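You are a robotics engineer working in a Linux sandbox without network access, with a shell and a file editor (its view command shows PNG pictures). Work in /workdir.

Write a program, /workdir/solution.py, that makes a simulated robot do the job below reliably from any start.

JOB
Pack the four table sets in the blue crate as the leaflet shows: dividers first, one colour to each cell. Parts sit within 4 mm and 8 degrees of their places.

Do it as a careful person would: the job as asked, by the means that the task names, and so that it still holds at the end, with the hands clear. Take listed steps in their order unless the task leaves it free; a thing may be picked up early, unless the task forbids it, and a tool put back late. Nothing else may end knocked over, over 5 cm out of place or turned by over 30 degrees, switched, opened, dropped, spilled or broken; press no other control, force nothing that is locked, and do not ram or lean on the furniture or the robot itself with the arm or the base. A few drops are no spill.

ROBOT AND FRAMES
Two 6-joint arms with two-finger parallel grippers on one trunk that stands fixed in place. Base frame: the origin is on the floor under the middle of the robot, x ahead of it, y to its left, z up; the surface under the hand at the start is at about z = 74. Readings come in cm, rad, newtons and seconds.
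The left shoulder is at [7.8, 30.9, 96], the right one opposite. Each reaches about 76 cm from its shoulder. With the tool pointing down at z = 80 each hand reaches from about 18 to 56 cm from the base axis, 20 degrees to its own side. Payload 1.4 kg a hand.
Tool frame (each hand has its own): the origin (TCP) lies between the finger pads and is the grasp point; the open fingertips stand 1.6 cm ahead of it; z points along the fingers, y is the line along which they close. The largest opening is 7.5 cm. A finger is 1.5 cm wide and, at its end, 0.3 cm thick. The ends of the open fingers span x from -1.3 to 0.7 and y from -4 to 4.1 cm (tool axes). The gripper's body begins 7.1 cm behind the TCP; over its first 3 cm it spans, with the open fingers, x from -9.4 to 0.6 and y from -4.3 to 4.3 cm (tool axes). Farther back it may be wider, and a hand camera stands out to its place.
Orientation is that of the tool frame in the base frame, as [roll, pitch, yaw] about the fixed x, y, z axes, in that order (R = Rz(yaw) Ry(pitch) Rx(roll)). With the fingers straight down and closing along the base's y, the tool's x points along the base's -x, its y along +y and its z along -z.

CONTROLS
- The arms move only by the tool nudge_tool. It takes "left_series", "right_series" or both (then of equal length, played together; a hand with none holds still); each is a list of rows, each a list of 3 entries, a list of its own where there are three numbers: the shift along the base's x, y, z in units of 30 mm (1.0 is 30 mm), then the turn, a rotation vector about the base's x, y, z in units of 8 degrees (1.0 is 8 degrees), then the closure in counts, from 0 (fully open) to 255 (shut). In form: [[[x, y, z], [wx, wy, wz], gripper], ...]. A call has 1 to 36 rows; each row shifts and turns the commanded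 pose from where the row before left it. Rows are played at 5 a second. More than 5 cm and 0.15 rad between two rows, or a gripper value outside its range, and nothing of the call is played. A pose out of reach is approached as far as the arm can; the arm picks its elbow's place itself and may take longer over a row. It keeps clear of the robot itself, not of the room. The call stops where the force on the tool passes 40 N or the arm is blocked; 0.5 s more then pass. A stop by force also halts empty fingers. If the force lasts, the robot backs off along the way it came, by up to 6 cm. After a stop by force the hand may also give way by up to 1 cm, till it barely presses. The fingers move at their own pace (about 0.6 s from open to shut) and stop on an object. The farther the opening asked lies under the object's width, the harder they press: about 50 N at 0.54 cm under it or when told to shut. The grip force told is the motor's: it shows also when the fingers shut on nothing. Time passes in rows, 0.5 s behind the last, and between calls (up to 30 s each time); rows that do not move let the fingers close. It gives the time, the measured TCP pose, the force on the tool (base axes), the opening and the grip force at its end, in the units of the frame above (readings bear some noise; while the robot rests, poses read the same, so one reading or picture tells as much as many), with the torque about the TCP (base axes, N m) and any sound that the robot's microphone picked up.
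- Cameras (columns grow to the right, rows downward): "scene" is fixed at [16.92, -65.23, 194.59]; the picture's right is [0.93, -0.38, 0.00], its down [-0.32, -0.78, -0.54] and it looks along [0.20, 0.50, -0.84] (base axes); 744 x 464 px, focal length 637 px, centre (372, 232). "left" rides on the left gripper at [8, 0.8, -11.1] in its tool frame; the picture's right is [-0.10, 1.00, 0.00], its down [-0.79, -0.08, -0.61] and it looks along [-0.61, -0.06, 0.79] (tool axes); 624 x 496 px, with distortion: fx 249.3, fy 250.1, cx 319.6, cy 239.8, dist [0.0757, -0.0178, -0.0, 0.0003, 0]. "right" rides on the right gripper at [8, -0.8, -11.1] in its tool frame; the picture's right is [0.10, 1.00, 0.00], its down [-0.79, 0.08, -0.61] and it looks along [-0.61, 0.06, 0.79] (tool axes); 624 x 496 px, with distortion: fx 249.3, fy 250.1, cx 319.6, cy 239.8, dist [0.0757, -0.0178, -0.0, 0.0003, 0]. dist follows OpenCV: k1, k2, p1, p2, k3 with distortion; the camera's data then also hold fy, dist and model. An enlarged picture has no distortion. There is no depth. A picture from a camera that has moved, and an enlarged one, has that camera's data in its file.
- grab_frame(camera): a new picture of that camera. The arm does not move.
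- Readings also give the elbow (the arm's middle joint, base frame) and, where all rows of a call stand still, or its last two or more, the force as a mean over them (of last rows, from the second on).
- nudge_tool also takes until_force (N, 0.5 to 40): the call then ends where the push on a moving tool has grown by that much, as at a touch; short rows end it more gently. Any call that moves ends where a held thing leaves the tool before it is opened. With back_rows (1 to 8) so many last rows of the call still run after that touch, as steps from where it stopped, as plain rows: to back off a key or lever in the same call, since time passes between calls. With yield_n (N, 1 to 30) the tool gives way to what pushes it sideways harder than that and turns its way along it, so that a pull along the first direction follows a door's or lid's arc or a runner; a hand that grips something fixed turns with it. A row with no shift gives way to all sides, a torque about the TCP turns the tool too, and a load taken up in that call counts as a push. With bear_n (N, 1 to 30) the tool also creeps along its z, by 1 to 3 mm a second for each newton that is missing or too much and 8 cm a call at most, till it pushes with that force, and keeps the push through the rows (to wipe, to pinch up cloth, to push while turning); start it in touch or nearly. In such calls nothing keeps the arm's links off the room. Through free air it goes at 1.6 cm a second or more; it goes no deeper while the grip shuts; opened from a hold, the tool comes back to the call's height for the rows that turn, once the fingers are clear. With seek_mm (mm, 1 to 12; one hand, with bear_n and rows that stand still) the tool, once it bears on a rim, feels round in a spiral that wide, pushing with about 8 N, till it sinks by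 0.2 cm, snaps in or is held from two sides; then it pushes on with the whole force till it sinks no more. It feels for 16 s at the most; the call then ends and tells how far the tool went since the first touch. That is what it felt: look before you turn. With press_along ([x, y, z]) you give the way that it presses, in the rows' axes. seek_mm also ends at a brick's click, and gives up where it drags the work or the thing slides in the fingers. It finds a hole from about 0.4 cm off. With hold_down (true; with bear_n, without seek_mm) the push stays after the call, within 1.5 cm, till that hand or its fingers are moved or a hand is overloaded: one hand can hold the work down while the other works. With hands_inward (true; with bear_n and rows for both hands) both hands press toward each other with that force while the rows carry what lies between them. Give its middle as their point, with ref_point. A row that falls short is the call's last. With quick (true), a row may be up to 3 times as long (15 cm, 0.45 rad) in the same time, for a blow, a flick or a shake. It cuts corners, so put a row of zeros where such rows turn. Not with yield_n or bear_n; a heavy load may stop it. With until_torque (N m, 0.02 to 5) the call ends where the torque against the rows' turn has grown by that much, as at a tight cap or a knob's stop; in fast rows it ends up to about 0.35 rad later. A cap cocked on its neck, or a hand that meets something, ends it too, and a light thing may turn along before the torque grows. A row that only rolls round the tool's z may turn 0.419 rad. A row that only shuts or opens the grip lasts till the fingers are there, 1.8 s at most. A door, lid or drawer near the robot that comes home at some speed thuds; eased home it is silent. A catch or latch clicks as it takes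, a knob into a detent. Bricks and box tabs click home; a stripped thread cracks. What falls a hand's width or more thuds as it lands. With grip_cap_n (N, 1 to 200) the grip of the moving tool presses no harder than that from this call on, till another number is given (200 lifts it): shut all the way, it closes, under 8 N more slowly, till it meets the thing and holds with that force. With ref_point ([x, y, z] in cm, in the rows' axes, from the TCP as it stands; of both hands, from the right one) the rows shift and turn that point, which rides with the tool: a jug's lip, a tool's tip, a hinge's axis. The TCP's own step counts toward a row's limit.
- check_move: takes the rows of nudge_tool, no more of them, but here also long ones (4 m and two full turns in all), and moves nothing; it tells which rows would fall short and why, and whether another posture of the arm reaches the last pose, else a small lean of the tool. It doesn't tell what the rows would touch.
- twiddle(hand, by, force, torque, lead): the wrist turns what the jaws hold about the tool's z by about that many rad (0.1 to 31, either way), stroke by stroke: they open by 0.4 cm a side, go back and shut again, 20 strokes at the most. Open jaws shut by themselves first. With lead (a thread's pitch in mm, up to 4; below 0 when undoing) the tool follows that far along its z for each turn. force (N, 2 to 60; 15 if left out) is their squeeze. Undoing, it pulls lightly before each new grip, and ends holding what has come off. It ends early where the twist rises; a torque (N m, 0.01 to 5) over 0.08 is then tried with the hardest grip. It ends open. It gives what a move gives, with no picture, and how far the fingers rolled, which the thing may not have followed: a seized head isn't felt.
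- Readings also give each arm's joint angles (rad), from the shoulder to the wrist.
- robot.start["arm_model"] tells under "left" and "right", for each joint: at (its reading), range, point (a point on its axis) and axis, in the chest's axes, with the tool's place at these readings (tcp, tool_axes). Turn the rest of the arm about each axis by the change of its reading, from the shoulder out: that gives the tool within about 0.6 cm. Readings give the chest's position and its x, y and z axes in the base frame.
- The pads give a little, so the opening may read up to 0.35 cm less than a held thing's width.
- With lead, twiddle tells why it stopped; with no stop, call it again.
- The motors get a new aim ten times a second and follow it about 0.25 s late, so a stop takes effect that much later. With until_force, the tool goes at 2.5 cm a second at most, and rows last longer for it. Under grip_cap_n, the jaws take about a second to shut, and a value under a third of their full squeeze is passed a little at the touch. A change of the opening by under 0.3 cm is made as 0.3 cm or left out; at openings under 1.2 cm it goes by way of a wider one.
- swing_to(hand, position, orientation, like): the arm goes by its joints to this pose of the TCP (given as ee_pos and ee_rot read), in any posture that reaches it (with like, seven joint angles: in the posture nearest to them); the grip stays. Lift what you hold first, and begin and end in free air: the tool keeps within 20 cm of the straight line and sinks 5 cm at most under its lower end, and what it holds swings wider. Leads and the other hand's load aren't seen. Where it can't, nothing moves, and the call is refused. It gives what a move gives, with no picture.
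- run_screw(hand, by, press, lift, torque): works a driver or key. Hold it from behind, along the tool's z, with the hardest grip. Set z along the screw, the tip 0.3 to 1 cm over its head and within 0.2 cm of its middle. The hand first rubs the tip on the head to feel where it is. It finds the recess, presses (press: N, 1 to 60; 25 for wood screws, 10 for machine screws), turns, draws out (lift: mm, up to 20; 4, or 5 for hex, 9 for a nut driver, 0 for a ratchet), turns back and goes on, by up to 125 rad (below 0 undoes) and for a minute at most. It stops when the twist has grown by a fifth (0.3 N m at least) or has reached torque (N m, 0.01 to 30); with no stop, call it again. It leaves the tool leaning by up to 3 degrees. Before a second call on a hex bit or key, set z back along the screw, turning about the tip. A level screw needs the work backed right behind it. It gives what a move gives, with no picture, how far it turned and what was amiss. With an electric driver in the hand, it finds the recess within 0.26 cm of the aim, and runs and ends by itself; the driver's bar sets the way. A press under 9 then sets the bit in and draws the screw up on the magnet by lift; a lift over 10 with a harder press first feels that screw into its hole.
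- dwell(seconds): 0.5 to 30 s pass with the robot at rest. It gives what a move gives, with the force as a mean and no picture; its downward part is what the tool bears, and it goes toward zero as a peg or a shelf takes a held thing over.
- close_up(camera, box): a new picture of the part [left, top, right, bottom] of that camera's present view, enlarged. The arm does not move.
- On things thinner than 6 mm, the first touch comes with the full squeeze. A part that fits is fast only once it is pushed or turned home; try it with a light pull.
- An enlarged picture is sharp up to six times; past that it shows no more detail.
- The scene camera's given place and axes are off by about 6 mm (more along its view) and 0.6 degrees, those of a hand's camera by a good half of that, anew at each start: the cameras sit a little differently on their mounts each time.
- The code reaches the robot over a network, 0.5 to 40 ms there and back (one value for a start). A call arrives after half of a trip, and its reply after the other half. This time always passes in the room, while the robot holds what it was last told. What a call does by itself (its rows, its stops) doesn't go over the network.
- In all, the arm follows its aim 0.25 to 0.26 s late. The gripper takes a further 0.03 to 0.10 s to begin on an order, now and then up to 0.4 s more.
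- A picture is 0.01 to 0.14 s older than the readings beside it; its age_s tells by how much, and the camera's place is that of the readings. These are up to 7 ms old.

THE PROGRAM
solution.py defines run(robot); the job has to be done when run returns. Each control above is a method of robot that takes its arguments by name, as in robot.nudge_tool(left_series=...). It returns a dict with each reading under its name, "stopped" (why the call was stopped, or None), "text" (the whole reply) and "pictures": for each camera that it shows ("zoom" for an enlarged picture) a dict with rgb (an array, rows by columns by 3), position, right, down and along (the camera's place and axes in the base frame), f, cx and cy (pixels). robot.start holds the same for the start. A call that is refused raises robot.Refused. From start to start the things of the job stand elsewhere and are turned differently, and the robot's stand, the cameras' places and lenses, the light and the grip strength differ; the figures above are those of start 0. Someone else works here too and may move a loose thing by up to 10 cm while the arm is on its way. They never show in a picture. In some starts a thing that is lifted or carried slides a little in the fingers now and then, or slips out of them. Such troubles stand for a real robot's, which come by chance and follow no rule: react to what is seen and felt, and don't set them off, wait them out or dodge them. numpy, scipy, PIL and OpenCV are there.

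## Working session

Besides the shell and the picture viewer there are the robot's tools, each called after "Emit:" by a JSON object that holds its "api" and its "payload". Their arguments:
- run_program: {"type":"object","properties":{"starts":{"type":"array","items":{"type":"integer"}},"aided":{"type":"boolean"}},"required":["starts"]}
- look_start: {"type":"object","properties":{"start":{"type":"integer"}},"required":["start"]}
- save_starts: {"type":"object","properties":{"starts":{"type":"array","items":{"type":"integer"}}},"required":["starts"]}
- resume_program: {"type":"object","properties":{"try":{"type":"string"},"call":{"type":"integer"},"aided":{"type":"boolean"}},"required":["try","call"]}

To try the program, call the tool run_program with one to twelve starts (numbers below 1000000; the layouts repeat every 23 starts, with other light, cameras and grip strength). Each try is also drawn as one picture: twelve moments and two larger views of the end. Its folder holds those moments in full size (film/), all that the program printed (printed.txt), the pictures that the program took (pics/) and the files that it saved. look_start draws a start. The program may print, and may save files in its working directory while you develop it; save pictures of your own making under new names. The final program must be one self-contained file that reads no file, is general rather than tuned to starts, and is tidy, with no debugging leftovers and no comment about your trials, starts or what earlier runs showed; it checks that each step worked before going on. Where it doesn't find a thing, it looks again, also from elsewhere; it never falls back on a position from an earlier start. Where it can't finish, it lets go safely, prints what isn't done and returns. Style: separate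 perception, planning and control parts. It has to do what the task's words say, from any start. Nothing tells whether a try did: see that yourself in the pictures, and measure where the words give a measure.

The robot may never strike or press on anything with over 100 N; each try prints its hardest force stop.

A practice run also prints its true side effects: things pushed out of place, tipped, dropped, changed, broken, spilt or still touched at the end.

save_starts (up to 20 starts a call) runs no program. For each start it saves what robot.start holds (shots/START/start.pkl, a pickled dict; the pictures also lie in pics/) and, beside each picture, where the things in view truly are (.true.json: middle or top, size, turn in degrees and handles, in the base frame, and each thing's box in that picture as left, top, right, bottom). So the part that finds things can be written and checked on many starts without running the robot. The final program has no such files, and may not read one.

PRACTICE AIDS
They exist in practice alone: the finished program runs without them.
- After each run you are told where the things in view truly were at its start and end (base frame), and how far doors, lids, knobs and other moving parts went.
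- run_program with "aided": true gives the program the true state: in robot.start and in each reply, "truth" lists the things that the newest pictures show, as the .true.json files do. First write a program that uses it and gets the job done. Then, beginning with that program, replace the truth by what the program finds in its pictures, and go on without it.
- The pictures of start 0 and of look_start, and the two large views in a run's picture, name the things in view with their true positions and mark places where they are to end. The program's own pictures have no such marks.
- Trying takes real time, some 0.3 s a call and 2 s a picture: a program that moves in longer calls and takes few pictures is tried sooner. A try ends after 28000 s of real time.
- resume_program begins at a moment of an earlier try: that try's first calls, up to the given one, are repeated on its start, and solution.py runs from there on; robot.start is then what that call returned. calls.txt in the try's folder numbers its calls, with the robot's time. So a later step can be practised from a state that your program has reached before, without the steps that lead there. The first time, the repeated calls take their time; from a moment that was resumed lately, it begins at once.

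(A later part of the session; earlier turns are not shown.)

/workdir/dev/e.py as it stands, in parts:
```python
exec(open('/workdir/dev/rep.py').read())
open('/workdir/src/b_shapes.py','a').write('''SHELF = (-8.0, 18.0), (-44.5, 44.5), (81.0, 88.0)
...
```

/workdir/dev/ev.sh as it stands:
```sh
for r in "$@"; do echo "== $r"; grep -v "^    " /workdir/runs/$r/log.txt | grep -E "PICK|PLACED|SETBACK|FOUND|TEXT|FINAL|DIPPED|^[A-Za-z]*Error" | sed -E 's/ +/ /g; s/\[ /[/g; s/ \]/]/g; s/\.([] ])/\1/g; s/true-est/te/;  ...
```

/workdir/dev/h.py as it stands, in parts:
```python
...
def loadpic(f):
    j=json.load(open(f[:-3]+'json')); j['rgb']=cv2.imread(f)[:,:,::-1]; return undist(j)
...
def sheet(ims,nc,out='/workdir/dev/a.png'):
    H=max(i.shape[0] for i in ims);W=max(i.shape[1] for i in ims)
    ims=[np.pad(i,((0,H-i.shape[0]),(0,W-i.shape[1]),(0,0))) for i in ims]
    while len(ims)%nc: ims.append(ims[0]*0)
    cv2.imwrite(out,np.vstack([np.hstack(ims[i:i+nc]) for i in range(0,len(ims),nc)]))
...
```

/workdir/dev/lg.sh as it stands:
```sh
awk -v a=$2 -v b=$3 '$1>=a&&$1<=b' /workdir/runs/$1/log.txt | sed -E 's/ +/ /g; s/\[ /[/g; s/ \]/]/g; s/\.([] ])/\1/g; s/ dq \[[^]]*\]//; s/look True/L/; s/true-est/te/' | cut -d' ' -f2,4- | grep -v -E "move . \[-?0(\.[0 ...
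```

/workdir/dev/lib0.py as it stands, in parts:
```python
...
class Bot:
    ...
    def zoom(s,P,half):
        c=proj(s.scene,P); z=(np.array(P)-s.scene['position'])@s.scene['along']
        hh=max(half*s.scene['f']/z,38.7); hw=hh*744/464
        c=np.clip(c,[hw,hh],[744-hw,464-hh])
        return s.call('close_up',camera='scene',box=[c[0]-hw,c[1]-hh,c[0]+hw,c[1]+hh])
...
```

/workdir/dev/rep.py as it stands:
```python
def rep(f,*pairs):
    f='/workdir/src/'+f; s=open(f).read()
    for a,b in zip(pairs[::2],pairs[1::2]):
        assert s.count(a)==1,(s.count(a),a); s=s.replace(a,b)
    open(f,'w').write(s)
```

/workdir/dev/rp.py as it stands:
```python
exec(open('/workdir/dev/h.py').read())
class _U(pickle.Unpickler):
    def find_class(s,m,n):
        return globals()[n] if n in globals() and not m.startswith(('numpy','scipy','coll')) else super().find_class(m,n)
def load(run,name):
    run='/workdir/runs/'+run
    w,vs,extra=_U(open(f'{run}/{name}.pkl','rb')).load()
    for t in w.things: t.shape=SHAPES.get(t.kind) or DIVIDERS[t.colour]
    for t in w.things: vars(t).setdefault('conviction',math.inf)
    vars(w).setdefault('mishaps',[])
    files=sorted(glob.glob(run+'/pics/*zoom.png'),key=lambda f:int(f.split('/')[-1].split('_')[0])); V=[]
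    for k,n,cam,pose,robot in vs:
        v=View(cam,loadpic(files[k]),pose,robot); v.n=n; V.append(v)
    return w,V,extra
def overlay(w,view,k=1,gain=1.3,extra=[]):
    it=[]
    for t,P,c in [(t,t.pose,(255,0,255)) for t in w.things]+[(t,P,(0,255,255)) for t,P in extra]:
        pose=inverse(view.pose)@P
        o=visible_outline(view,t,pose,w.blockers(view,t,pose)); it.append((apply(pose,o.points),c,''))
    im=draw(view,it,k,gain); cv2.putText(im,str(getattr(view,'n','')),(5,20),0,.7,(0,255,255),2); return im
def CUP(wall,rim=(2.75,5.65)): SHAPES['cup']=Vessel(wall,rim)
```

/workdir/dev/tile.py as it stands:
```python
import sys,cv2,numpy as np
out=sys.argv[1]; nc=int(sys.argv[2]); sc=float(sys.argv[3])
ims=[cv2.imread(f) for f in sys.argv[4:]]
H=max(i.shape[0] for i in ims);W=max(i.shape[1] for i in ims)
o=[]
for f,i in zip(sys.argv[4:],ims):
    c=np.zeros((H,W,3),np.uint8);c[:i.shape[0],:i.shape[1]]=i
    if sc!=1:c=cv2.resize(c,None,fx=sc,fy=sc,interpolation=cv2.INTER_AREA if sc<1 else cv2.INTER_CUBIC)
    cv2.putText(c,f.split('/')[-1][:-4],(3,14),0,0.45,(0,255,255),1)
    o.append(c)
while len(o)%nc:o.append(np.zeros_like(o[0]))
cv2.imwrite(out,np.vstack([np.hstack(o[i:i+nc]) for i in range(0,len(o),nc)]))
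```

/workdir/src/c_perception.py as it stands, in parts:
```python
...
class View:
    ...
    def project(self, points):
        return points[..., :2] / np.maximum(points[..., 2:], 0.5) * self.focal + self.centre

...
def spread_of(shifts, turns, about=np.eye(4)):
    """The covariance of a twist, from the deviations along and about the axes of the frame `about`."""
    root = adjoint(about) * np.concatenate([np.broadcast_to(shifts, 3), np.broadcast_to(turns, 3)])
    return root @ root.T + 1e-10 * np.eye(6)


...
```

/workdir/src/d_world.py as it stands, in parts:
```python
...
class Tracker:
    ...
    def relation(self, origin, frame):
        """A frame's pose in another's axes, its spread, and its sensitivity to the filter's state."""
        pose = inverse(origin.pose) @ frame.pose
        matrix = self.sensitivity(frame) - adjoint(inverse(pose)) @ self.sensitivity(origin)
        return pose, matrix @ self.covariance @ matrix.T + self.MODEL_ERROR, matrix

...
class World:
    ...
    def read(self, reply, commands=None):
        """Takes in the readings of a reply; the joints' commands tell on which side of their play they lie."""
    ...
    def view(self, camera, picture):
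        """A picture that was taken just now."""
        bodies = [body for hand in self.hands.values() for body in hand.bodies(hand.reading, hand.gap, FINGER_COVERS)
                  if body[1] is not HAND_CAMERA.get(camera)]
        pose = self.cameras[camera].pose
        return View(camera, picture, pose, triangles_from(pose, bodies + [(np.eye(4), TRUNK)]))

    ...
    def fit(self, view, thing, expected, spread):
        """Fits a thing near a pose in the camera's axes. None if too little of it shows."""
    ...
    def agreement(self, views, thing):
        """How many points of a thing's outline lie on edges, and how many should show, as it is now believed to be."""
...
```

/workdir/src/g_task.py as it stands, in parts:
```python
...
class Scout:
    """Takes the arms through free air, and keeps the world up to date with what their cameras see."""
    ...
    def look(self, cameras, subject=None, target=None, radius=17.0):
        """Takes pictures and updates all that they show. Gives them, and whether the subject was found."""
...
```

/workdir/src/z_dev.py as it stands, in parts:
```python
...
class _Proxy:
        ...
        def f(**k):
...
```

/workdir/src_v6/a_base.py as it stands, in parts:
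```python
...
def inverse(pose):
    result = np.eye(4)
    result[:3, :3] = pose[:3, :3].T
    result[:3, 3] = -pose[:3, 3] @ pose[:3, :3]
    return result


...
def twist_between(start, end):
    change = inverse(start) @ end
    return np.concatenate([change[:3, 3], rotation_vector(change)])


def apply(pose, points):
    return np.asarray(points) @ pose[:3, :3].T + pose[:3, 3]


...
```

Emit:
{"api": "run_program", "payload": {"starts": [145,149,159,156]}}

```text
start 145: the program ran to its end; ended at 1217 s after 712 calls; force stops 0; side effects: none; picture: runs/025_start145/film.png
truly, at the start (base frame, cm): blue crate middle [49.5, 27.0, 76.3], turned -90.0 degrees; yellow divider middle [61.6, -3.8, 76.5], turned -91.0 degrees; red divider middle [64.9, -3.9, 76.5], turned -91.0 degrees; white side dish middle [39.7, 64.2, 75.6], turned -90.0 degrees; white soup bowl middle [39.6, 5.9, 76.7], turned -91.0 degrees; white tasting cup middle [62.5, 68.5, 77.2], turned -90.0 degrees; white soup spoon middle [38.0, -16.4, 80.7], turned -91.0 degrees; green side dish middle [39.7, 50.7, 75.6], turned -90.0 degrees; green soup bowl middle [39.5, -5.9, 76.7], turned -91.0 degrees; green tasting cup middle [62.5, 60.7, 77.2], turned -90.0 degrees; green soup spoon middle [43.6, -16.5, 80.7], turned -91.0 degrees; white side dish middle [52.2, 64.2, 75.6], turned -90.0 degrees; white soup bowl middle [51.7, -6.1, 76.7], turned -91.0 degrees; white tasting cup middle [62.5, 45.1, 77.2], turned -90.0 degrees; white soup spoon middle [49.2, -16.5, 80.7], turned -91.0 degrees; green side dish middle [52.2, 50.7, 75.6], turned -90.0 degrees
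truly, at the end (base frame, cm): blue crate middle [49.5, 27.0, 76.3], turned -90.0 degrees; yellow divider middle [49.5, 27.0, 76.5], turned -90.0 degrees; red divider middle [49.4, 27.1, 76.5], turned 0.0 degrees; white side dish middle [56.0, 20.6, 75.6], turned -105.0 degrees; white soup bowl middle [42.9, 33.5, 77.2], turned -48.0 degrees; white tasting cup middle [43.2, 33.4, 78.5], turned -105.0 degrees; white soup spoon middle [38.2, 38.4, 80.7], turned 46.0 degrees; green side dish middle [56.0, 33.5, 75.6], turned -89.0 degrees; green soup bowl middle [56.0, 33.4, 77.2], turned -65.0 degrees; green tasting cup middle [55.9, 33.6, 78.5], turned -134.0 degrees; green soup spoon middle [60.8, 38.4, 80.7], turned -45.0 degrees; white side dish middle [43.0, 33.6, 75.6], turned -91.0 degrees; white soup bowl middle [56.0, 20.5, 77.2], turned -41.0 degrees; white tasting cup middle [56.0, 20.5, 78.5], turned -165.0 degrees; white soup spoon middle [60.8, 15.7, 80.7], turned -135.0 degrees; green side dish middle [43.0, 20.6, 75.6], turned -89.0 degrees
Setback: the white cup is not where it was.
All parts are packed.
real 2608 s cpu 83

start 149: the program ran to its end; ended at 1498 s after 864 calls; force stops 0; side effects: none; picture: runs/025_start149/film.png
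truly, at the start (base frame, cm): blue crate middle [49.5, 27.0, 76.3], turned -90.0 degrees; yellow divider middle [61.2, -4.3, 76.5], turned -90.0 degrees; red divider middle [64.5, -4.4, 76.5], turned -90.0 degrees; white side dish middle [39.7, 64.2, 75.6], turned -90.0 degrees; white soup bowl middle [39.2, 5.3, 76.7], turned -90.0 degrees; white tasting cup middle [62.5, 68.5, 77.2], turned -90.0 degrees; white soup spoon middle [37.6, -17.0, 80.7], turned -90.0 degrees; green side dish middle [39.7, 50.7, 75.6], turned -90.0 degrees; green soup bowl middle [39.1, -6.5, 76.7], turned -90.0 degrees; green tasting cup middle [62.5, 60.7, 77.2], turned -90.0 degrees; green soup spoon middle [43.2, -17.0, 80.7], turned -90.0 degrees; white side dish middle [52.2, 64.2, 75.6], turned -90.0 degrees; white soup bowl middle [51.3, -6.6, 76.7], turned -90.0 degrees; white tasting cup middle [62.5, 45.1, 77.2], turned -90.0 degrees; white soup spoon middle [48.8, -17.0, 80.7], turned -90.0 degrees; green side dish middle [52.2, 50.7, 75.6], turned -90.0 degrees
truly, at the end (base frame, cm): blue crate middle [49.5, 27.0, 76.3], turned -90.0 degrees; yellow divider middle [49.4, 27.1, 76.5], turned -90.0 degrees; red divider middle [49.5, 27.0, 76.5], turned 0.0 degrees; white side dish middle [56.0, 20.6, 75.6], turned -105.0 degrees; white soup bowl middle [56.2, 20.6, 77.2], turned -25.0 degrees; white tasting cup middle [43.0, 33.4, 78.5], turned -178.0 degrees; white soup spoon middle [38.1, 38.3, 80.7], turned 47.0 degrees; green side dish middle [43.0, 20.3, 75.6], turned -70.0 degrees; green soup bowl middle [43.1, 20.5, 77.2], turned -108.0 degrees; green tasting cup middle [43.1, 20.4, 78.5], turned -144.0 degrees; green soup spoon middle [60.7, 38.4, 80.7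], turned -41.0 degrees; white side dish middle [43.1, 33.4, 75.6], turned -90.0 degrees; white soup bowl middle [43.1, 33.5, 77.2], turned -105.0 degrees; white tasting cup middle [56.0, 20.7, 78.5], turned -83.0 degrees; white soup spoon middle [60.8, 15.7, 80.7], turned -135.0 degrees; green side dish middle [55.9, 33.6, 75.6], turned -88.0 degrees
Setback: the right camera does not show the crate where it should be.
Setback: the right camera does not show the crate where it should be.
Setback: the left hand has met something.
Setback: the left hand has met something.
Setback: the green cup is not where it was.
Setback: the left arm was stopped: stopped in row 12 (left hand): the held thing left the tool; the commanded pose is now the measured one.
Setback: the right hand has met something.
All parts are packed.
real 3093 s cpu 93

start 159: the program ran to its end; ended at 1161 s after 690 calls; force stops 0; side effects: none; picture: runs/025_start159/film.png
truly, at the start (base frame, cm): blue crate middle [44.5, 27.0, 76.3], turned -90.0 degrees; yellow divider middle [55.2, -5.1, 76.5], turned -91.0 degrees; red divider middle [58.5, -5.2, 76.5], turned -91.0 degrees; white side dish middle [34.7, 64.2, 75.6], turned -90.0 degrees; white soup bowl middle [33.4, 4.8, 76.7], turned -91.0 degrees; white tasting cup middle [57.5, 68.5, 77.2], turned -90.0 degrees; white soup spoon middle [31.5, -17.4, 80.7], turned -91.0 degrees; green side dish middle [34.7, 50.7, 75.6], turned -90.0 degrees; green soup bowl middle [33.1, -7.0, 76.7], turned -91.0 degrees; green tasting cup middle [57.5, 60.7, 77.2], turned -90.0 degrees; green soup spoon middle [37.1, -17.5, 80.7], turned -91.0 degrees; white side dish middle [47.2, 64.2, 75.6], turned -90.0 degrees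; white soup bowl middle [45.3, -7.2, 76.7], turned -91.0 degrees; white tasting cup middle [57.5, 45.1, 77.2], turned -90.0 degrees; white soup spoon middle [42.7, -17.6, 80.7], turned -91.0 degrees; green side dish middle [47.2, 50.7, 75.6], turned -90.0 degrees
truly, at the end (base frame, cm): blue crate middle [44.5, 27.0, 76.3], turned -90.0 degrees; yellow divider middle [44.5, 27.0, 76.5], turned -90.0 degrees; red divider middle [44.4, 27.0, 76.5], turned 0.0 degrees; white side dish middle [51.0, 20.6, 75.6], turned -91.0 degrees; white soup bowl middle [50.9, 20.5, 77.2], turned -29.0 degrees; white tasting cup middle [51.0, 20.6, 78.5], turned -74.0 degrees; white soup spoon middle [33.2, 38.3, 80.7], turned 47.0 degrees; green side dish middle [51.0, 33.6, 75.6], turned -74.0 degrees; green soup bowl middle [38.1, 20.5, 77.2], turned -70.0 degrees; green tasting cup middle [50.8, 33.5, 78.5], turned -90.0 degrees; green soup spoon middle [55.8, 38.4, 80.7], turned -45.0 degrees; white side dish middle [38.0, 33.4, 75.6], turned -90.0 degrees; white soup bowl middle [38.0, 33.5, 77.2], turned -125.0 degrees; white tasting cup middle [38.0, 33.4, 78.5], turned -87.0 degrees; white soup spoon middle [55.9, 15.8, 80.7], turned -135.0 degrees; green side dish middle [38.1, 20.7, 75.6], turned -90.0 degrees
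Setback: the left arm was stopped: stopped in row 9 (left hand): the held thing left the tool; the commanded pose is now the measured one.
All parts are packed.
real 2489 s cpu 79

start 156: the program ran to its end; ended at 1063 s after 621 calls; force stops 0; side effects: none; picture: runs/025_start156/film.png
truly, at the start (base frame, cm): blue crate middle [39.5, 12.0, 76.3], turned -90.0 degrees; yellow divider middle [52.2, -18.8, 76.5], turned -88.0 degrees; red divider middle [55.5, -18.7, 76.5], turned -88.0 degrees; white side dish middle [29.7, 49.2, 75.6], turned -90.0 degrees; white soup bowl middle [29.9, -10.1, 76.7], turned -88.0 degrees; white tasting cup middle [52.5, 53.5, 77.2], turned -90.0 degrees; white soup spoon middle [29.2, -32.4, 80.7], turned -88.0 degrees; green side dish middle [29.7, 35.7, 75.6], turned -90.0 degrees; green soup bowl middle [30.3, -21.9, 76.7], turned -88.0 degrees; green tasting cup middle [52.5, 45.7, 77.2], turned -90.0 degrees; green soup spoon middle [34.8, -32.2, 80.7], turned -88.0 degrees; white side dish middle [42.2, 49.2, 75.6], turned -90.0 degrees; white soup bowl middle [42.5, -21.4, 76.7], turned -88.0 degrees; white tasting cup middle [52.5, 30.1, 77.2], turned -90.0 degrees; white soup spoon middle [40.4, -32.0, 80.7], turned -88.0 degrees; green side dish middle [42.2, 35.7, 75.6], turned -90.0 degrees
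truly, at the end (base frame, cm): blue crate middle [39.5, 12.0, 76.3], turned -90.0 degrees; yellow divider middle [39.5, 12.0, 76.5], turned -90.0 degrees; red divider middle [39.5, 12.0, 76.5], turned 180.0 degrees; white side dish middle [46.0, 5.5, 75.6], turned -180.0 degrees; white soup bowl middle [46.1, 5.5, 77.2], turned -144.0 degrees; white tasting cup middle [33.1, 18.5, 78.5], turned 137.0 degrees; white soup spoon middle [28.2, 23.3, 80.7], turned 46.0 degrees; green side dish middle [46.0, 18.3, 75.6], turned -7.0 degrees; green soup bowl middle [33.1, 5.6, 77.2], turned 30.0 degrees; green tasting cup middle [46.1, 18.5, 78.5], turned -13.0 degrees; green soup spoon middle [28.2, 0.7, 80.7], turned 138.0 degrees; white side dish middle [33.1, 18.4, 75.6], turned -164.0 degrees; white soup bowl middle [33.0, 18.5, 77.2], turned 44.0 degrees; white tasting cup middle [46.0, 5.5, 78.5], turned -73.0 degrees; white soup spoon middle [50.9, 0.6, 80.7], turned -135.0 degrees; green side dish middle [33.1, 5.5, 75.6], turned -179.0 degrees
All parts are packed.
real 2252 s cpu 62
```

```bash
cd /workdir; cp -r src src_v7; sh dev/ev.sh 025_start149 | cut -c1-200; for r in 145 159 156; do echo == $r; sh dev/ev.sh 025_start$r | grep -E "SETBACK|FINAL|FOUND|misfit(0\.[6-9]|[1-9])" | cut -c1-240; done
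```

```text
== 025_start149
35 SETBACK the right camera does not show the crate where it should be
68 SETBACK the right camera does not show the crate where it should be
109 FOUND 18 {('divider', 'red'): 1}
116 FOUND 19 {}
117 PICK ydiv10 l c5.9 off-7.9 tilt35 lean12 elbow0.77 | 125 SETBACK the left hand has met something
127 PICK ydiv10 l c6.4 off-5.4 tilt35 lean12 elbow0.72 | 135 SETBACK the left hand has met something
137 PICK ydiv10 l c4.8 off-10.2 tilt35 lean9 elbow0.76 | 192 PLACED ydiv10 [-0 0.2 0] tilt0.7 misfit0.09 
192 PICK rdiv17 l c7.4 off-10.4 tilt35 lean15 elbow0.87 | 231 PLACED rdiv17 [0.3 -0.3 -0] tilt0.4 misfit0.07 
232 PICK wdis5 l c0.1 off0.5 tilt33 lean33 elbow1.86 | 266 PLACED wdis5 [0.5 -0.7 -0.1] tilt0.1 misfit0.21 
266 PICK wdis7 l c0.1 off-0.5 tilt33 lean-33 elbow1.13 | 288 PLACED wdis7 [0.3 0.8 0.1] tilt0.1 misfit0.20 
288 PICK gdis1 l c0.1 off-0.5 tilt33 lean-33 elbow1.15 | 314 PLACED gdis1 [-0.6 0.8 -0.1] tilt0.1 misfit0.26 
314 PICK gdis0 l c0.1 off-0.5 tilt33 lean-33 elbow1.38 | 339 PLACED gdis0 [0.3 -2.4 -0.2] tilt0.0 misfit0.59 
340 PICK gbow13 l c0.0 off0.7 tilt15 lean14 elbow1.11 | 365 PLACED gbow13 [0 -0.7 0.1] tilt0.3 misfit0.21 
366 PICK gbow3 l c0.0 off-0.7 tilt15 lean-14 elbow1.30 | 400 PLACED gbow3 [3.5 0.5 -0.1] tilt0.3 misfit0.91 
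400 PICK gbow3 l c0.0 off-0.7 tilt15 lean-14 elbow2.21 | 424 PLACED gbow3 [1.1 -0.7 -0.1] tilt0.3 misfit0.34 
424 PICK wbow2 l c0.0 off-0.7 tilt15 lean-14 elbow1.13 | 452 PLACED wbow2 [1.4 -0.5 -0.3] tilt0.2 misfit0.37 
453 PICK wbow14 l c0.0 off0.7 tilt15 lean14 elbow2.29 | 484 PLACED wbow14 [2.2 0.6 0.1] tilt0.2 misfit0.59 
484 PICK wcup11 l c1.9 off0.1 tilt55 lean-0 elbow1.01 | 509 PLACED wcup11 [0.4 1.3 -0] tilt0.4 misfit0.32 
509 PICK wcup11 l c0.0 off-0.5 tilt12 lean0 elbow1.12 | 531 PLACED wcup11 [-0.1 -0.5 0.1] tilt0.7 misfit0.22 
531 PICK gcup16 l c0.7 off-0.3 tilt44 lean0 elbow1.04 | 553 PLACED gcup16 [3 -1.3 0.1] tilt1.3 misfit0.68 
554 PICK gcup8 l c0.8 off-0.4 tilt35 lean0 elbow1.00 | 559 SETBACK the green cup is not where it was
570 FOUND 19 {}
571 PICK wcup4 l c0.4 off-0.4 tilt35 lean-0 elbow1.24 | 579 TEXT stopped in row 12 (left hand): the held thing left the tool; the commanded pose is now the measured one ['stopped in row 12 (left hand)
579 SETBACK the left arm was stopped: stopped in row 12 (left hand): the held thing left the tool; the commanded pose is now the measured one
591 FOUND 19 {}
592 PICK gcup18 l c0.4 off-0.4 tilt35 lean-0 elbow1.15 | 623 PLACED gcup18 [0.7 -0.9 0] tilt0.6 misfit0.32 
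624 PICK wcup19 l c0.4 off-0.4 tilt35 lean0 elbow1.29 | 653 PLACED wcup19 [0.3 1.2 0.1] tilt0.1 misfit0.30 
654 PICK gspo15 r c3.2 off-0.7 tilt33 lean0 elbow1.52 | 682 PLACED gspo15 [1.5 0.8 -0] tilt0.3 misfit0.50 
683 PICK gspo15 l c1.8 off0.6 tilt10 lean0 elbow2.02 | 712 PLACED gspo15 [-0.1 -0.1 -0.1] tilt1.3 misfit0.40 
713 PICK wspo6 l c0.2 off0.3 tilt52 lean-3 elbow1.10 | 758 PLACED wspo6 [0.2 -0.5 0.1] tilt1.1 misfit0.26 
759 SETBACK the right hand has met something
760 PICK wspo6 l c1.8 off-0.7 tilt33 lean0 elbow1.26 | 787 PLACED wspo6 [0.3 0.6 -0.1] tilt1.3 misfit0.25 
788 PICK gspo9 l c0.1 off0.3 tilt43 lean-3 elbow1.09 | 822 PLACED gspo9 [-0.5 0.6 0] tilt0.6 misfit0.28 
823 PICK wspo12 l c0.4 off0.3 tilt33 lean-3 elbow1.12 | 857 PLACED wspo12 [0.1 -0.8 -0.1] tilt1.3 misfit0.18 
862 FINAL look_over moved wspo6:0.4 gspo9:0.6 wcup11:0.1 wspo12:0.4 gspo15:0.2 gcup16:0.2 gcup18:0.2 wcup19:0.1
864 FINAL ydiv:0.16/3 rdiv:0.14/1 gdis:0.27/1 wdis:0.14/1 wdis:0.27/1 gdis:0.63/1 gbow:0.23/1 wbow:0.59/1 wbow:0.29/1 gbow:0.35/2 gcup:0.14/2 wcup:0.31/2 wcup:0.35/1 gcup:0.64/1 gspo:0.59/1 wspo:0.38/
== 145
46 FOUND 19 {}
334 PICK wcup9 l c2.4 off0.1 tilt55 lean-0 elbow0.86 | 372 SETBACK the white cup is not where it was
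382 FOUND 19 {}
383 PICK gcup5 l c1.8 off-0.3 tilt44 lean0 elbow0.96 | 402 PLACED gcup5 [0.9 3.4 0] tilt1.6 misfit0.76 
710 FINAL look_over moved wcup2:0.1 gcup5:0.2 wspo8:0.3 gcup10:0.2 wspo11:0.8 gspo15:0.9 gspo16:1.1 wcup18:0.1
712 FINAL ydiv:0.17/1 rdiv:0.19/1 gdis:0.18/1 wdis:0.12/1 wdis:0.27/1 gdis:0.09/1 gbow:0.35/1 wbow:0.18/1 wbow:0.26/1 gbow:0.39/1 gcup:0.24/2 wcup:0.12/1 wcup:0.56/2 gcup:0.23/1 gspo:0.50/1 wspo:0.36/1 wspo:0.44/1 gspo:0.37/1
== 159
45 FOUND 19 {}
304 SETBACK the left arm was stopped: stopped in row 9 (left hand): the held thing left the tool; the commanded pose is now the measured one
316 FOUND 19 {}
465 PICK wcup0 l c0.7 off-0.5 tilt24 lean0 elbow1.16 | 489 PLACED wcup0 [-0.3 4.2 0] tilt0.2 misfit1.04 
688 FINAL look_over moved wcup0:0.1 gspo8:0.5 wspo9:0.4 wspo11:0.3 gcup14:0.1 gcup15:0.2 gspo16:0.3 wcup17:0.2
690 FINAL ydiv:0.18/1 rdiv:0.15/1 gdis:0.26/1 wdis:0.23/1 wdis:0.20/1 gdis:0.43/1 gbow:0.28/2 wbow:0.12/1 wbow:0.13/1 gbow:0.10/1 gcup:0.27/1 wcup:0.25/1 wcup:0.29/2 gcup:0.41/1 gspo:0.31/1 wspo:0.34/1 wspo:0.24/1 gspo:0.23/1
== 156
44 FOUND 19 {}
619 FINAL look_over moved wcup5:0.2 gcup8:0.2 gcup9:0.1 wspo11:0.6 wspo13:0.5 wcup14:0.2 gspo15:0.3 gspo16:0.3
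621 FINAL ydiv:0.16/1 rdiv:0.18/1 gdis:0.36/1 wdis:0.09/1 wdis:0.20/1 gdis:0.25/1 gbow:0.52/1 wbow:0.38/1 wbow:0.06/1 gbow:0.18/1 gcup:0.38/1 wcup:0.11/1 wcup:0.20/1 gcup:0.19/1 gspo:0.33/1 wspo:0.30/1 wspo:0.30/1 gspo:0.28/1
```

```bash
cd /workdir && sh dev/lg.sh 025_start149 1 100 120 | grep -v move; sh dev/lg.sh 025_start149 117 147 150; grep -E "^ (124|125|135|75[89]|760) " runs/025_start149/log.txt | cut -c1-170
```

```text
10 look None l:121/135
12 look None l:115/130
15 look None l:108/108
16 look None s:171/173
19 look None l:66/69
21 look None l:113/117
23 look None l:51/51
25 look None l:77/82
26 look None s:72/75
29 look None r:161/169
31 look None r:169/176
33 look None r:140/164
34 look None s:141/149
35 SETBACK the right camera does not show the crate where it should be
43 look None l:130/146
45 look None l:131/138
47 look None l:129/138
48 look None s:161/170
51 look None l:72/75
54 look None l:0/0
56 look None l:0/0
58 look None l:0/0
59 look None s:77/77
62 look None r:149/175
64 look None r:148/176
66 look None r:145/176
67 look None s:149/152
68 SETBACK the right camera does not show the crate where it should be
76 look None l:112/122
78 look None l:104/122
80 look None l:133/140
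81 look None s:176/176
84 look None l:128/136
86 look None l:59/59
88 look None l:44/46
90 look None l:58/59
91 look None s:78/78
94 look None r:142/151
96 look None r:168/176
98 look None r:166/176
99 look None s:127/127
117 move r [-18.37 8.29 9.33] miss [-0.3 0.9 0.2] F [6 2 3] 7.5
117 PICK ydiv10 left cost 5.9 [61.53 -2.57 74.45] off -7.9 tilt 35 lean 12 elbow 0.77
118 move l [40.66 -51.58 -18.59] miss [-0.4 -1.1 -8.6] F [-14 5 0] 2.42
119 L l:0/0,105/114 | d [-0.5 2.5 0.2 -2 -1.4 -0] 
120 move l [0.26 -0.32 -1.72] miss [-1.7 2 -7.1] F [-11 4 1] 2.42
122 L l:0/0,64/95 s:0/0,44/46 | d [0.5 -1.1 0.3 1.6 1.5 -0.2] 
123 move l [0.42 -0.15 0.22] miss [0.4 -0.2 0.4] F [-4 2 1] 2.42
125 move l [-0.08 0.04 -0.33] miss [-3.2 0.9 -8.4] F [-8 3 1] 2.42
125 SETBACK the left hand has met something
127 move l [-1.59 0.02 6.32] miss [0.2 1 1.3] F [14 -4 -1] 2.42
127 PICK ydiv10 left cost 6.4 [61.4 -2.56 74.51] off -5.4 tilt 35 lean 12 elbow 0.72
128 move l [0.83 -2.92 -1.59] miss [-1.7 1.5 -11] F [-12 6 0] 2.42
129 L l:0/0,85/133 | d [0 0.3 0.1 0.2 -0.1 0] 
130 move l [0.89 -0.37 -2.36] miss [-1.1 0.4 -5.6] F [-14 5 1] 2.42
132 L l:0/0,60/95 s:0/0,45/47 | d [-0.2 -0.4 0 0.2 0.1 -0.1] 
133 move l [0.45 0.19 0.07] miss [1.8 -1.5 -0.4] F [7 -3 0] 2.42
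134 move l [-0.15 0.34 -0.2] miss [-4.8 2.2 -6.3] F [-7 3 -1] 2.42
135 move l [0.31 -0.12 0.15] miss [-0.4 0.6 -0.5] F [-3 1 2] 2.42
135 SETBACK the left hand has met something
137 move l [-1.42 0.01 6.38] miss [-3.1 1.8 0] F [13 -5 -1] 2.42
137 PICK ydiv10 left cost 4.8 [61.42 -2.59 74.52] off -10.2 tilt 35 lean 9 elbow 0.76
138 move l [1.43 4.46 -2.17] miss [0.8 0.1 -4.9] F [-9 2 0] 2.42
139 L l:0/0,121/133 | d [0.1 0.9 0.1 -2 0.3 -0.1] 
140 move l [0.32 0.12 -3.19] miss [-2.7 -1 -3.9] F [-13 3 1] 2.42
142 L l:0/0,41/63 s:0/0,44/47 | d [-0.6 -0.7 -0.2 -2.5 0.5 -0.1] 
143 move l [0.3 0.04 0.08] miss [2.7 -1.2 2.2] F [5 -1 1] 2.42
145 move l [-0.07 0.03 -0.27] miss [-1.4 0 -1.3] F [2 -1 3] 2.42
146 grip 0 -> 0.23 50.3
 124  240.4   move l [ 0.06  0.2  -0.06] miss [ 0.5 -0.3  0.1] dq [ 0  2 -4  0 -1  0] F [ 3 -2  2] 2.42
 125  242.9   move l [-0.08  0.04 -0.33] miss [-3.2  0.9 -8.4] dq [ 1 10  9 -4  0  0] F [-8  3  1] 2.42
 125  242.9 SETBACK the left hand has met something
 135  257.0   move l [ 0.31 -0.12  0.15] miss [-0.4  0.6 -0.5] dq [-1  1 -2  4 -2  0] F [-3  1  2] 2.42
 135  257.0 SETBACK the left hand has met something
 758 1305.8 look True  l:49/56,48/55 r:45/49,45/52 | d [-0.2 -0.5  0.1 -0.4  1.   1.8]  
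 758 1305.8 PLACED wspo6 [ 0.2 -0.5  0.1] tilt 1.1 misfit 0.26 
 759 1310.2   move r [ 11.45 -17.2   10.26] miss [  0.7  -1.9 -27. ] dq [ -3  56 -23  39   5 -19] F [-6  0 -4] 7.45
 759 1310.2 SETBACK the right hand has met something
 760 1311.7 PICK wspo6 left cost 1.8 [59.09 39.77 74.44] off -0.7 tilt 33 lean 0 elbow 1.26
```

```bash
cd /workdir && sh dev/lg.sh 025_start145 334 383 150
```

```text
334 move r [-31.88 -50.6 -9.27] miss [0.6 -0.8 -0.4] F [3 -3 4] 7.5
334 PICK wcup9 left cost 2.4 [61.42 68.74 74.35] off 0.1 tilt 55 lean -0 elbow 0.86
335 move l [19.31 43.22 0.24] miss [3 1.8 4.3] F [-10 -7 3] 7.47
336 L l:0/0,71/72 | d [0.5 0.3 -0.1 0 -0.1 0] 
337 move l [-0.17 -0.12 -4.21] miss [2.9 -0.9 2.4] F [1 2 4] 7.47
338 L l:0/0,23/32 | d [0 -0 0 0 0 -0] 
341 move l [-0.11 -0.07 -0.58] miss [-0.2 0.1 0] F [-10 -5 2] 7.47
342 grip 0 -> 5.46 59.8
343 move l [0 -0.07 6.47] miss [-1.1 -0.8 -0.1] F [-2 -2 -5] 5.46
343 PUT wcup9 [38.5 64.23 74.41] cost 0.6 elbow 1.93
344 move l [-22.98 -4.25 -0.04] miss [0.4 -1 -0.6] F [4 6 -2] 5.46
346 L l:40/45,64/95 | d [-0.9 0.9 0.3 0.3 -2.2 -0.8] 
347 move l [0.1 0.11 -5.81] miss [-1.9 2.4 -1.5] F [-1 1 4] 5.46
350 L s:36/36,48/52 l:36/41,58/93 r:0/0,0/0 | d [-1.4 0.2 -0.2 0.6 1.4 0.1] 
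351 move l [0.48 0.11 0.45] miss [-0.7 -0.7 -0.5] F [-2 -3 3] 5.46
354 move l [-0.22 -0.33 -1.18] miss [-0.1 0.7 2] F [-2 -2 4] 5.46
355 move l [0.11 0.17 0.62] miss [-0.1 -2.2 -0.4] F [3 3 -4] 5.46
361 move l [-0.11 -0.17 -0.59] miss [-0.1 1.1 0.6] F [-2 -2 4] 5.46
362 move l [-0.04 -0.06 -0.22] miss [0.4 0.6 2] F [-1 -2 4] 5.46
363 move l [0.11 0.17 0.62] miss [0.3 -0 0.6] F [2 2 -5] 5.46
364 move l [-0.13 -0.2 -0.72] miss [0 0.5 0.6] F [-2 -3 3] 5.46
365 move l [-0.04 -0.06 -0.22] miss [0.4 0.7 2.2] F [-2 -1 4] 5.46
366 grip 6.8 -> 6.76 0.0
367 move l [0.17 -0.1 4.67] miss [0.5 -0.4 1] F [-2 -1 -5] 6.76
369 look False l:36/43,0/72 r:0/0,0/0 | d [0 0 0 0 0 0] 
372 look False s:38/38,50/50 l:37/43,10/72 r:0/0,0/0 | d [-1 3.1 0.1 -0.5 0.4 -0] 
372 SETBACK the white cup is not where it was
374 move l [0.05 -0.15 6.47] miss [-0.2 -0.5 0.2] F [-1 -2 -4] 6.76
375 move r [4.34 2.17 -0.21] miss [0.1 1.1 -0.2] F [0 -3 3] 7.5
376 move l [-11.25 -5.99 10.91] miss [0.6 -0.6 -0.3] F [2 4 2] 7.47
377 look None l:0/0
378 move l [-3.21 -0.22 -8.87] miss [0.8 1 -0.5] F [1 1 3] 7.47
379 look None l:0/0
380 move l [3.93 -6.11 0.13] miss [0.7 0.8 -0.2] F [2 6 1] 7.47
381 look None l:0/0
382 look None s:53/53
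382 FOUND 19 wcup18 [38.3 64.7 74.4] MISSING {}
383 move r [29.09 55.28 -1.35] miss [2.7 -0.3 0.9] F [-12 -3 -2] 7.5
383 PICK gcup5 left cost 1.8 [61.39 60.86 74.37] off -0.3 tilt 44 lean 0 elbow 0.96
```

```bash
cd /workdir/runs/025_start149 && python3 ../../dev/tile.py /tmp/a.png 3 0.62 ov033.jpg ov066.jpg ov054.jpg ov122.jpg ../025_start145/ov368.jpg ov758.jpg; sh ../../dev/lg.sh 025_start149 735 758 150 | grep "move r"; grep -E "^ *7[0-9][0-9] .*move r" log.txt | tail -4 | cut -c1-160
```

```text
 713 1234.0   move r [-31.5  -43.48  -8.94] miss [-1.3 -3.1  4.1] dq [ -5   2 -15   3   2  -8] F [ 3 -4  5] 7.45
 727 1268.5   move r [31.77 69.24 -7.9 ] miss [-4.1 -4.5 -5.6] dq [  1 -15  39  -6  10   3] F [-11 -10  -2] 7.45
 759 1310.2   move r [ 11.45 -17.2   10.26] miss [  0.7  -1.9 -27. ] dq [ -3  56 -23  39   5 -19] F [-6  0 -4] 7.45
 788 1359.0   move r [-42.85 -51.33  -0.26] miss [-1.6 -1.2  1.2] dq [ -3   6 -10   8   5  -3] F [ 3 -3  3] 7.45
```

View /tmp/a.png

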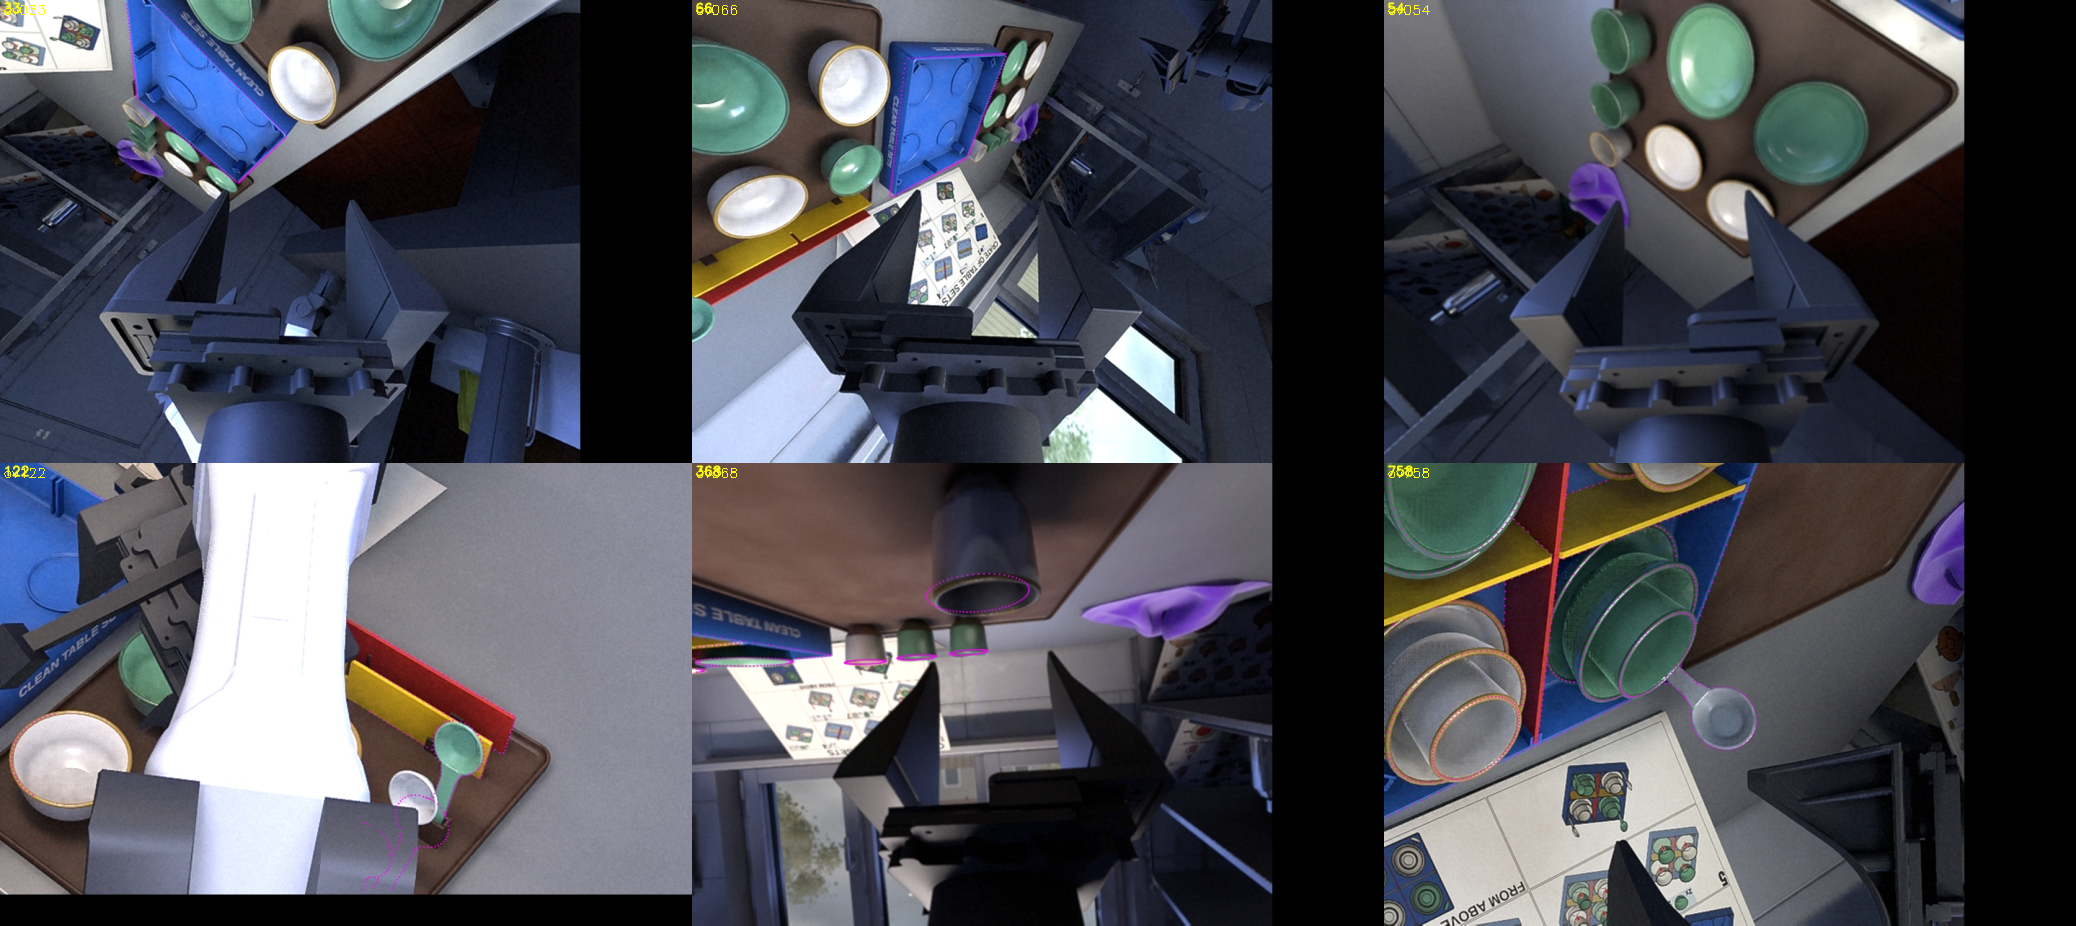

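```bash
cd /workdir && diff -rq src src_v7; ls runs | tail -5; cat > dev/t29.py <<'EOF'
# replay the calibration check
exec(open('/workdir/dev/rp.py').read())
class _R:
    def picture(s,cam,*a): return next(v for v in s.V if v.camera==cam)
for run in sys.argv[1:]:
    L=[l.split() for l in open(f'/workdir/runs/{run}/log.txt') if ' look None' in l or 'PICK' in l]
    L=L[:next(i for i,l in enumerate(L) if l[2]=='PICK')]
    files=sorted(glob.glob(f'/workdir/runs/{run}/pics/*zoom.png'),key=lambda f:int(f.split('/')[-1].split('_')[0]))
    out=''
    for i,l in enumerate(L):
        if l[4][0]=='s' and i>=3 and (i==3 or L[i-4][4][0]=='s'):
            w,V,_=load(run,'w%03d'%int(l[0])); k=_U(open(f'/workdir/runs/{run}/w%03d.pkl'%int(l[0]),'rb')).load()[1][0][0]
            r=_R(); r.V=V; Scout(w,r).look(['scene']); name={'l':'left','r':'right'}[L[i-1][4][0]]
            v=w.view(name,loadpic(files[k+1])); s=w.fit(v,w.crate,inverse(v.pose)@w.crate.pose,3*Tracker.MODEL_ERROR); s2=w.fit(v,w.crate,inverse(v.pose)@w.crate.pose,spread_of(.15,.01))
            out+=' | %s q%.2f n%d s%.0f; q%.2f s%.0f %s'%(name[0],s.quality,s.count,s.surprise,s2.quality,s2.surprise,(twist_between(inverse(v.pose)@w.crate.pose,s2.pose)*[10,10,10,57,57,57]).round(1))+'\n'
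    print(run);print(out,end='')
EOF
python3 dev/t29.py 025_start149 025_start145 025_start159 025_start156 024_start106
```

```text
024_start123
025_start145
025_start149
025_start156
025_start159Traceback (most recent call last):
  File "/workdir/dev/t29.py", line 15, in <module>
    out+=' | %s q%.2f n%d s%.0f; q%.2f s%.0f %s'%(name[0],s.quality,s.count,s.surprise,s2.quality,s2.surprise,(twist_between(inverse(v.pose)@w.crate.pose,s2.pose)*[10,10,10,57,57,57]).round(1))+'\n'
                                                          ^^^^^^^^^
AttributeError: 'NoneType' object has no attribute 'quality'
```

```bash
cd /workdir && python3 - <<'EOF'
exec(open('/workdir/dev/rep.py').read())
rep('../dev/t29.py',"            out+=' | %s q","            if s is None or s2 is None: continue\n            out+=' | %s q")
EOF
python3 dev/t29.py 025_start149 025_start145 025_start159 025_start156 024_start106
```

```text
025_start149
 | l q0.99 n108 s3; q0.98 s1 [-0.4  0.9 -0.2  0.  -0.2 -0. ]
 | r q0.43 n166 s5; q0.85 s64 [10.4  1.1  0.7  0.4  0.   2.2]
 | l q0.96 n138 s1; q0.96 s0 [-0.1  0.1 -0.1 -0.1 -0.1 -0. ]
 | r q0.79 n176 s13; q0.94 s17 [-2.3  2.   1.2 -1.7 -0.7  0.8]
 | l q0.98 n140 s2; q0.97 s0 [-0.1  0.5  0.   0.2 -0.2 -0. ]
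 | r q0.93 n176 s0; q0.93 s0 [ 0.1  0.1  0.1 -0.1 -0.  -0.1]
025_start145
 | l q1.00 n109 s1; q1.00 s1 [ 0.2  0.5 -0.9 -0.1 -0.2 -0.1]
 | r q0.97 n176 s1; q0.97 s1 [-0.5 -0.4  0.6 -0.1  0.1  0.2]
025_start159
 | l q0.99 n138 s0; q0.99 s0 [-0.2 -0.1  0.3 -0.2  0.1 -0.1]
 | r q0.92 n151 s1; q0.91 s1 [ 0.3  0.9 -1.1  0.1 -0.2 -0. ]
025_start156
 | l q0.96 n147 s1; q0.97 s0 [-0.4  0.  -0.4  0.  -0.2  0.1]
 | r q0.94 n143 s2; q0.94 s1 [ 0.5  0.2 -0.7  0.2 -0.3  0.1]
024_start106
 | l q0.99 n142 s6; q0.99 s1 [-0.8 -0.1 -1.  -0.1 -0.1 -0. ]
 | r q0.98 n155 s2; q0.97 s1 [ 0.8 -0.  -0.5  0.2  0.1  0.2]
```

```bash
cd /workdir && cat > dev/t30.py <<'EOF'
exec(open('/workdir/dev/rp.py').read())
class _R:
    def picture(s,cam,*a): return next(v for v in s.V if v.camera==cam)
ims=[]
for n in sys.argv[2:]:
    w,V,_=load(sys.argv[1],'w%03d'%int(n)); v=V[0]; e,S,_=w.tracker.relation(w.cameras[v.camera],w.crate); c0=w.crate.pose
    r=_R(); r.V=V; Scout(w,r).look([v.camera]); p=inverse(w.cameras[v.camera].pose)@w.crate.pose
    print(n,'sd',(np.sqrt(np.diag(S))*[1,1,1,57,57,57]).round(1),'change',(twist_between(e,p)*[1,1,1,57,57,57]).round(1),'%d/%d'%w.agreement([v],w.crate),'crate moved',(twist_between(c0,w.crate.pose)*[1,1,1,57,57,57]).round(1)[[0,1,5]],(w.hands[v.camera].errors[0]*57).round(1))
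    u=v.project(apply(p,w.crate.shape.corners))*2.5; a=np.maximum(u.min(0)-15,0).astype(int); b=(u.max(0)+15).astype(int)
    ims.append(overlay(w,v,2.5)[a[1]:b[1],a[0]:b[0]])
sheet(ims,3)
EOF
python3 dev/t30.py 025_start149 29 31 33 62 94 96
```

```text
29 sd [2.8 2.3 3.3 2.4 2.8 2.5] change [-0.4 -4.1 -2.4 -4.1  1.9 -1. ] 162/169 crate moved [0.1 0.1 0.2] [ 1.2  0.3  1.1 -4.4 -1.1  1.1]
31 sd [0.6 0.6 0.5 0.7 0.7 0.7] change [ 1.6  0.3 -0.6  1.1  1.5  1. ] 169/176 crate moved [1.7 0.1 2.4] [ 1.7  0.2  0.5 -3.9 -0.4  0.2]
33 sd [0.5 0.5 0.6 0.6 0.6 0.4] change [-0.7  0.8 -0.   0.7 -0.4  0.3] 139/164 crate moved [-0.1  0.2 -1. ] [ 1.9  0.5 -0.5 -3.  -0.1  1.3]
62 sd [2.5 1.6 2.4 1.9 3.3 2. ] change [ 0.5 -0.2 -0.8 -0.1  4.3  1.1] 172/174 crate moved [0.6 0.4 3.1] [ 0.8 -1.   0.  -1.2  0.4 -2.3]
94 sd [2.6 2.5 3.5 2.8 2.4 2.5] change [ 1.2 -2.5 -3.3 -3.1  2.6  0.9] 143/151 crate moved [0.3 0.5 1.1] [ 4.3 -2.3  1.7 -2.5  2.4  3.1]
96 sd [0.5 0.5 0.5 0.5 0.5 0.5] change [-0.1 -0.7 -0.1 -0.9  0.3 -0.2] 168/176 crate moved [0.  0.1 0.1] [ 4.3 -2.1  2.6 -3.9  2.6  3.2]
```

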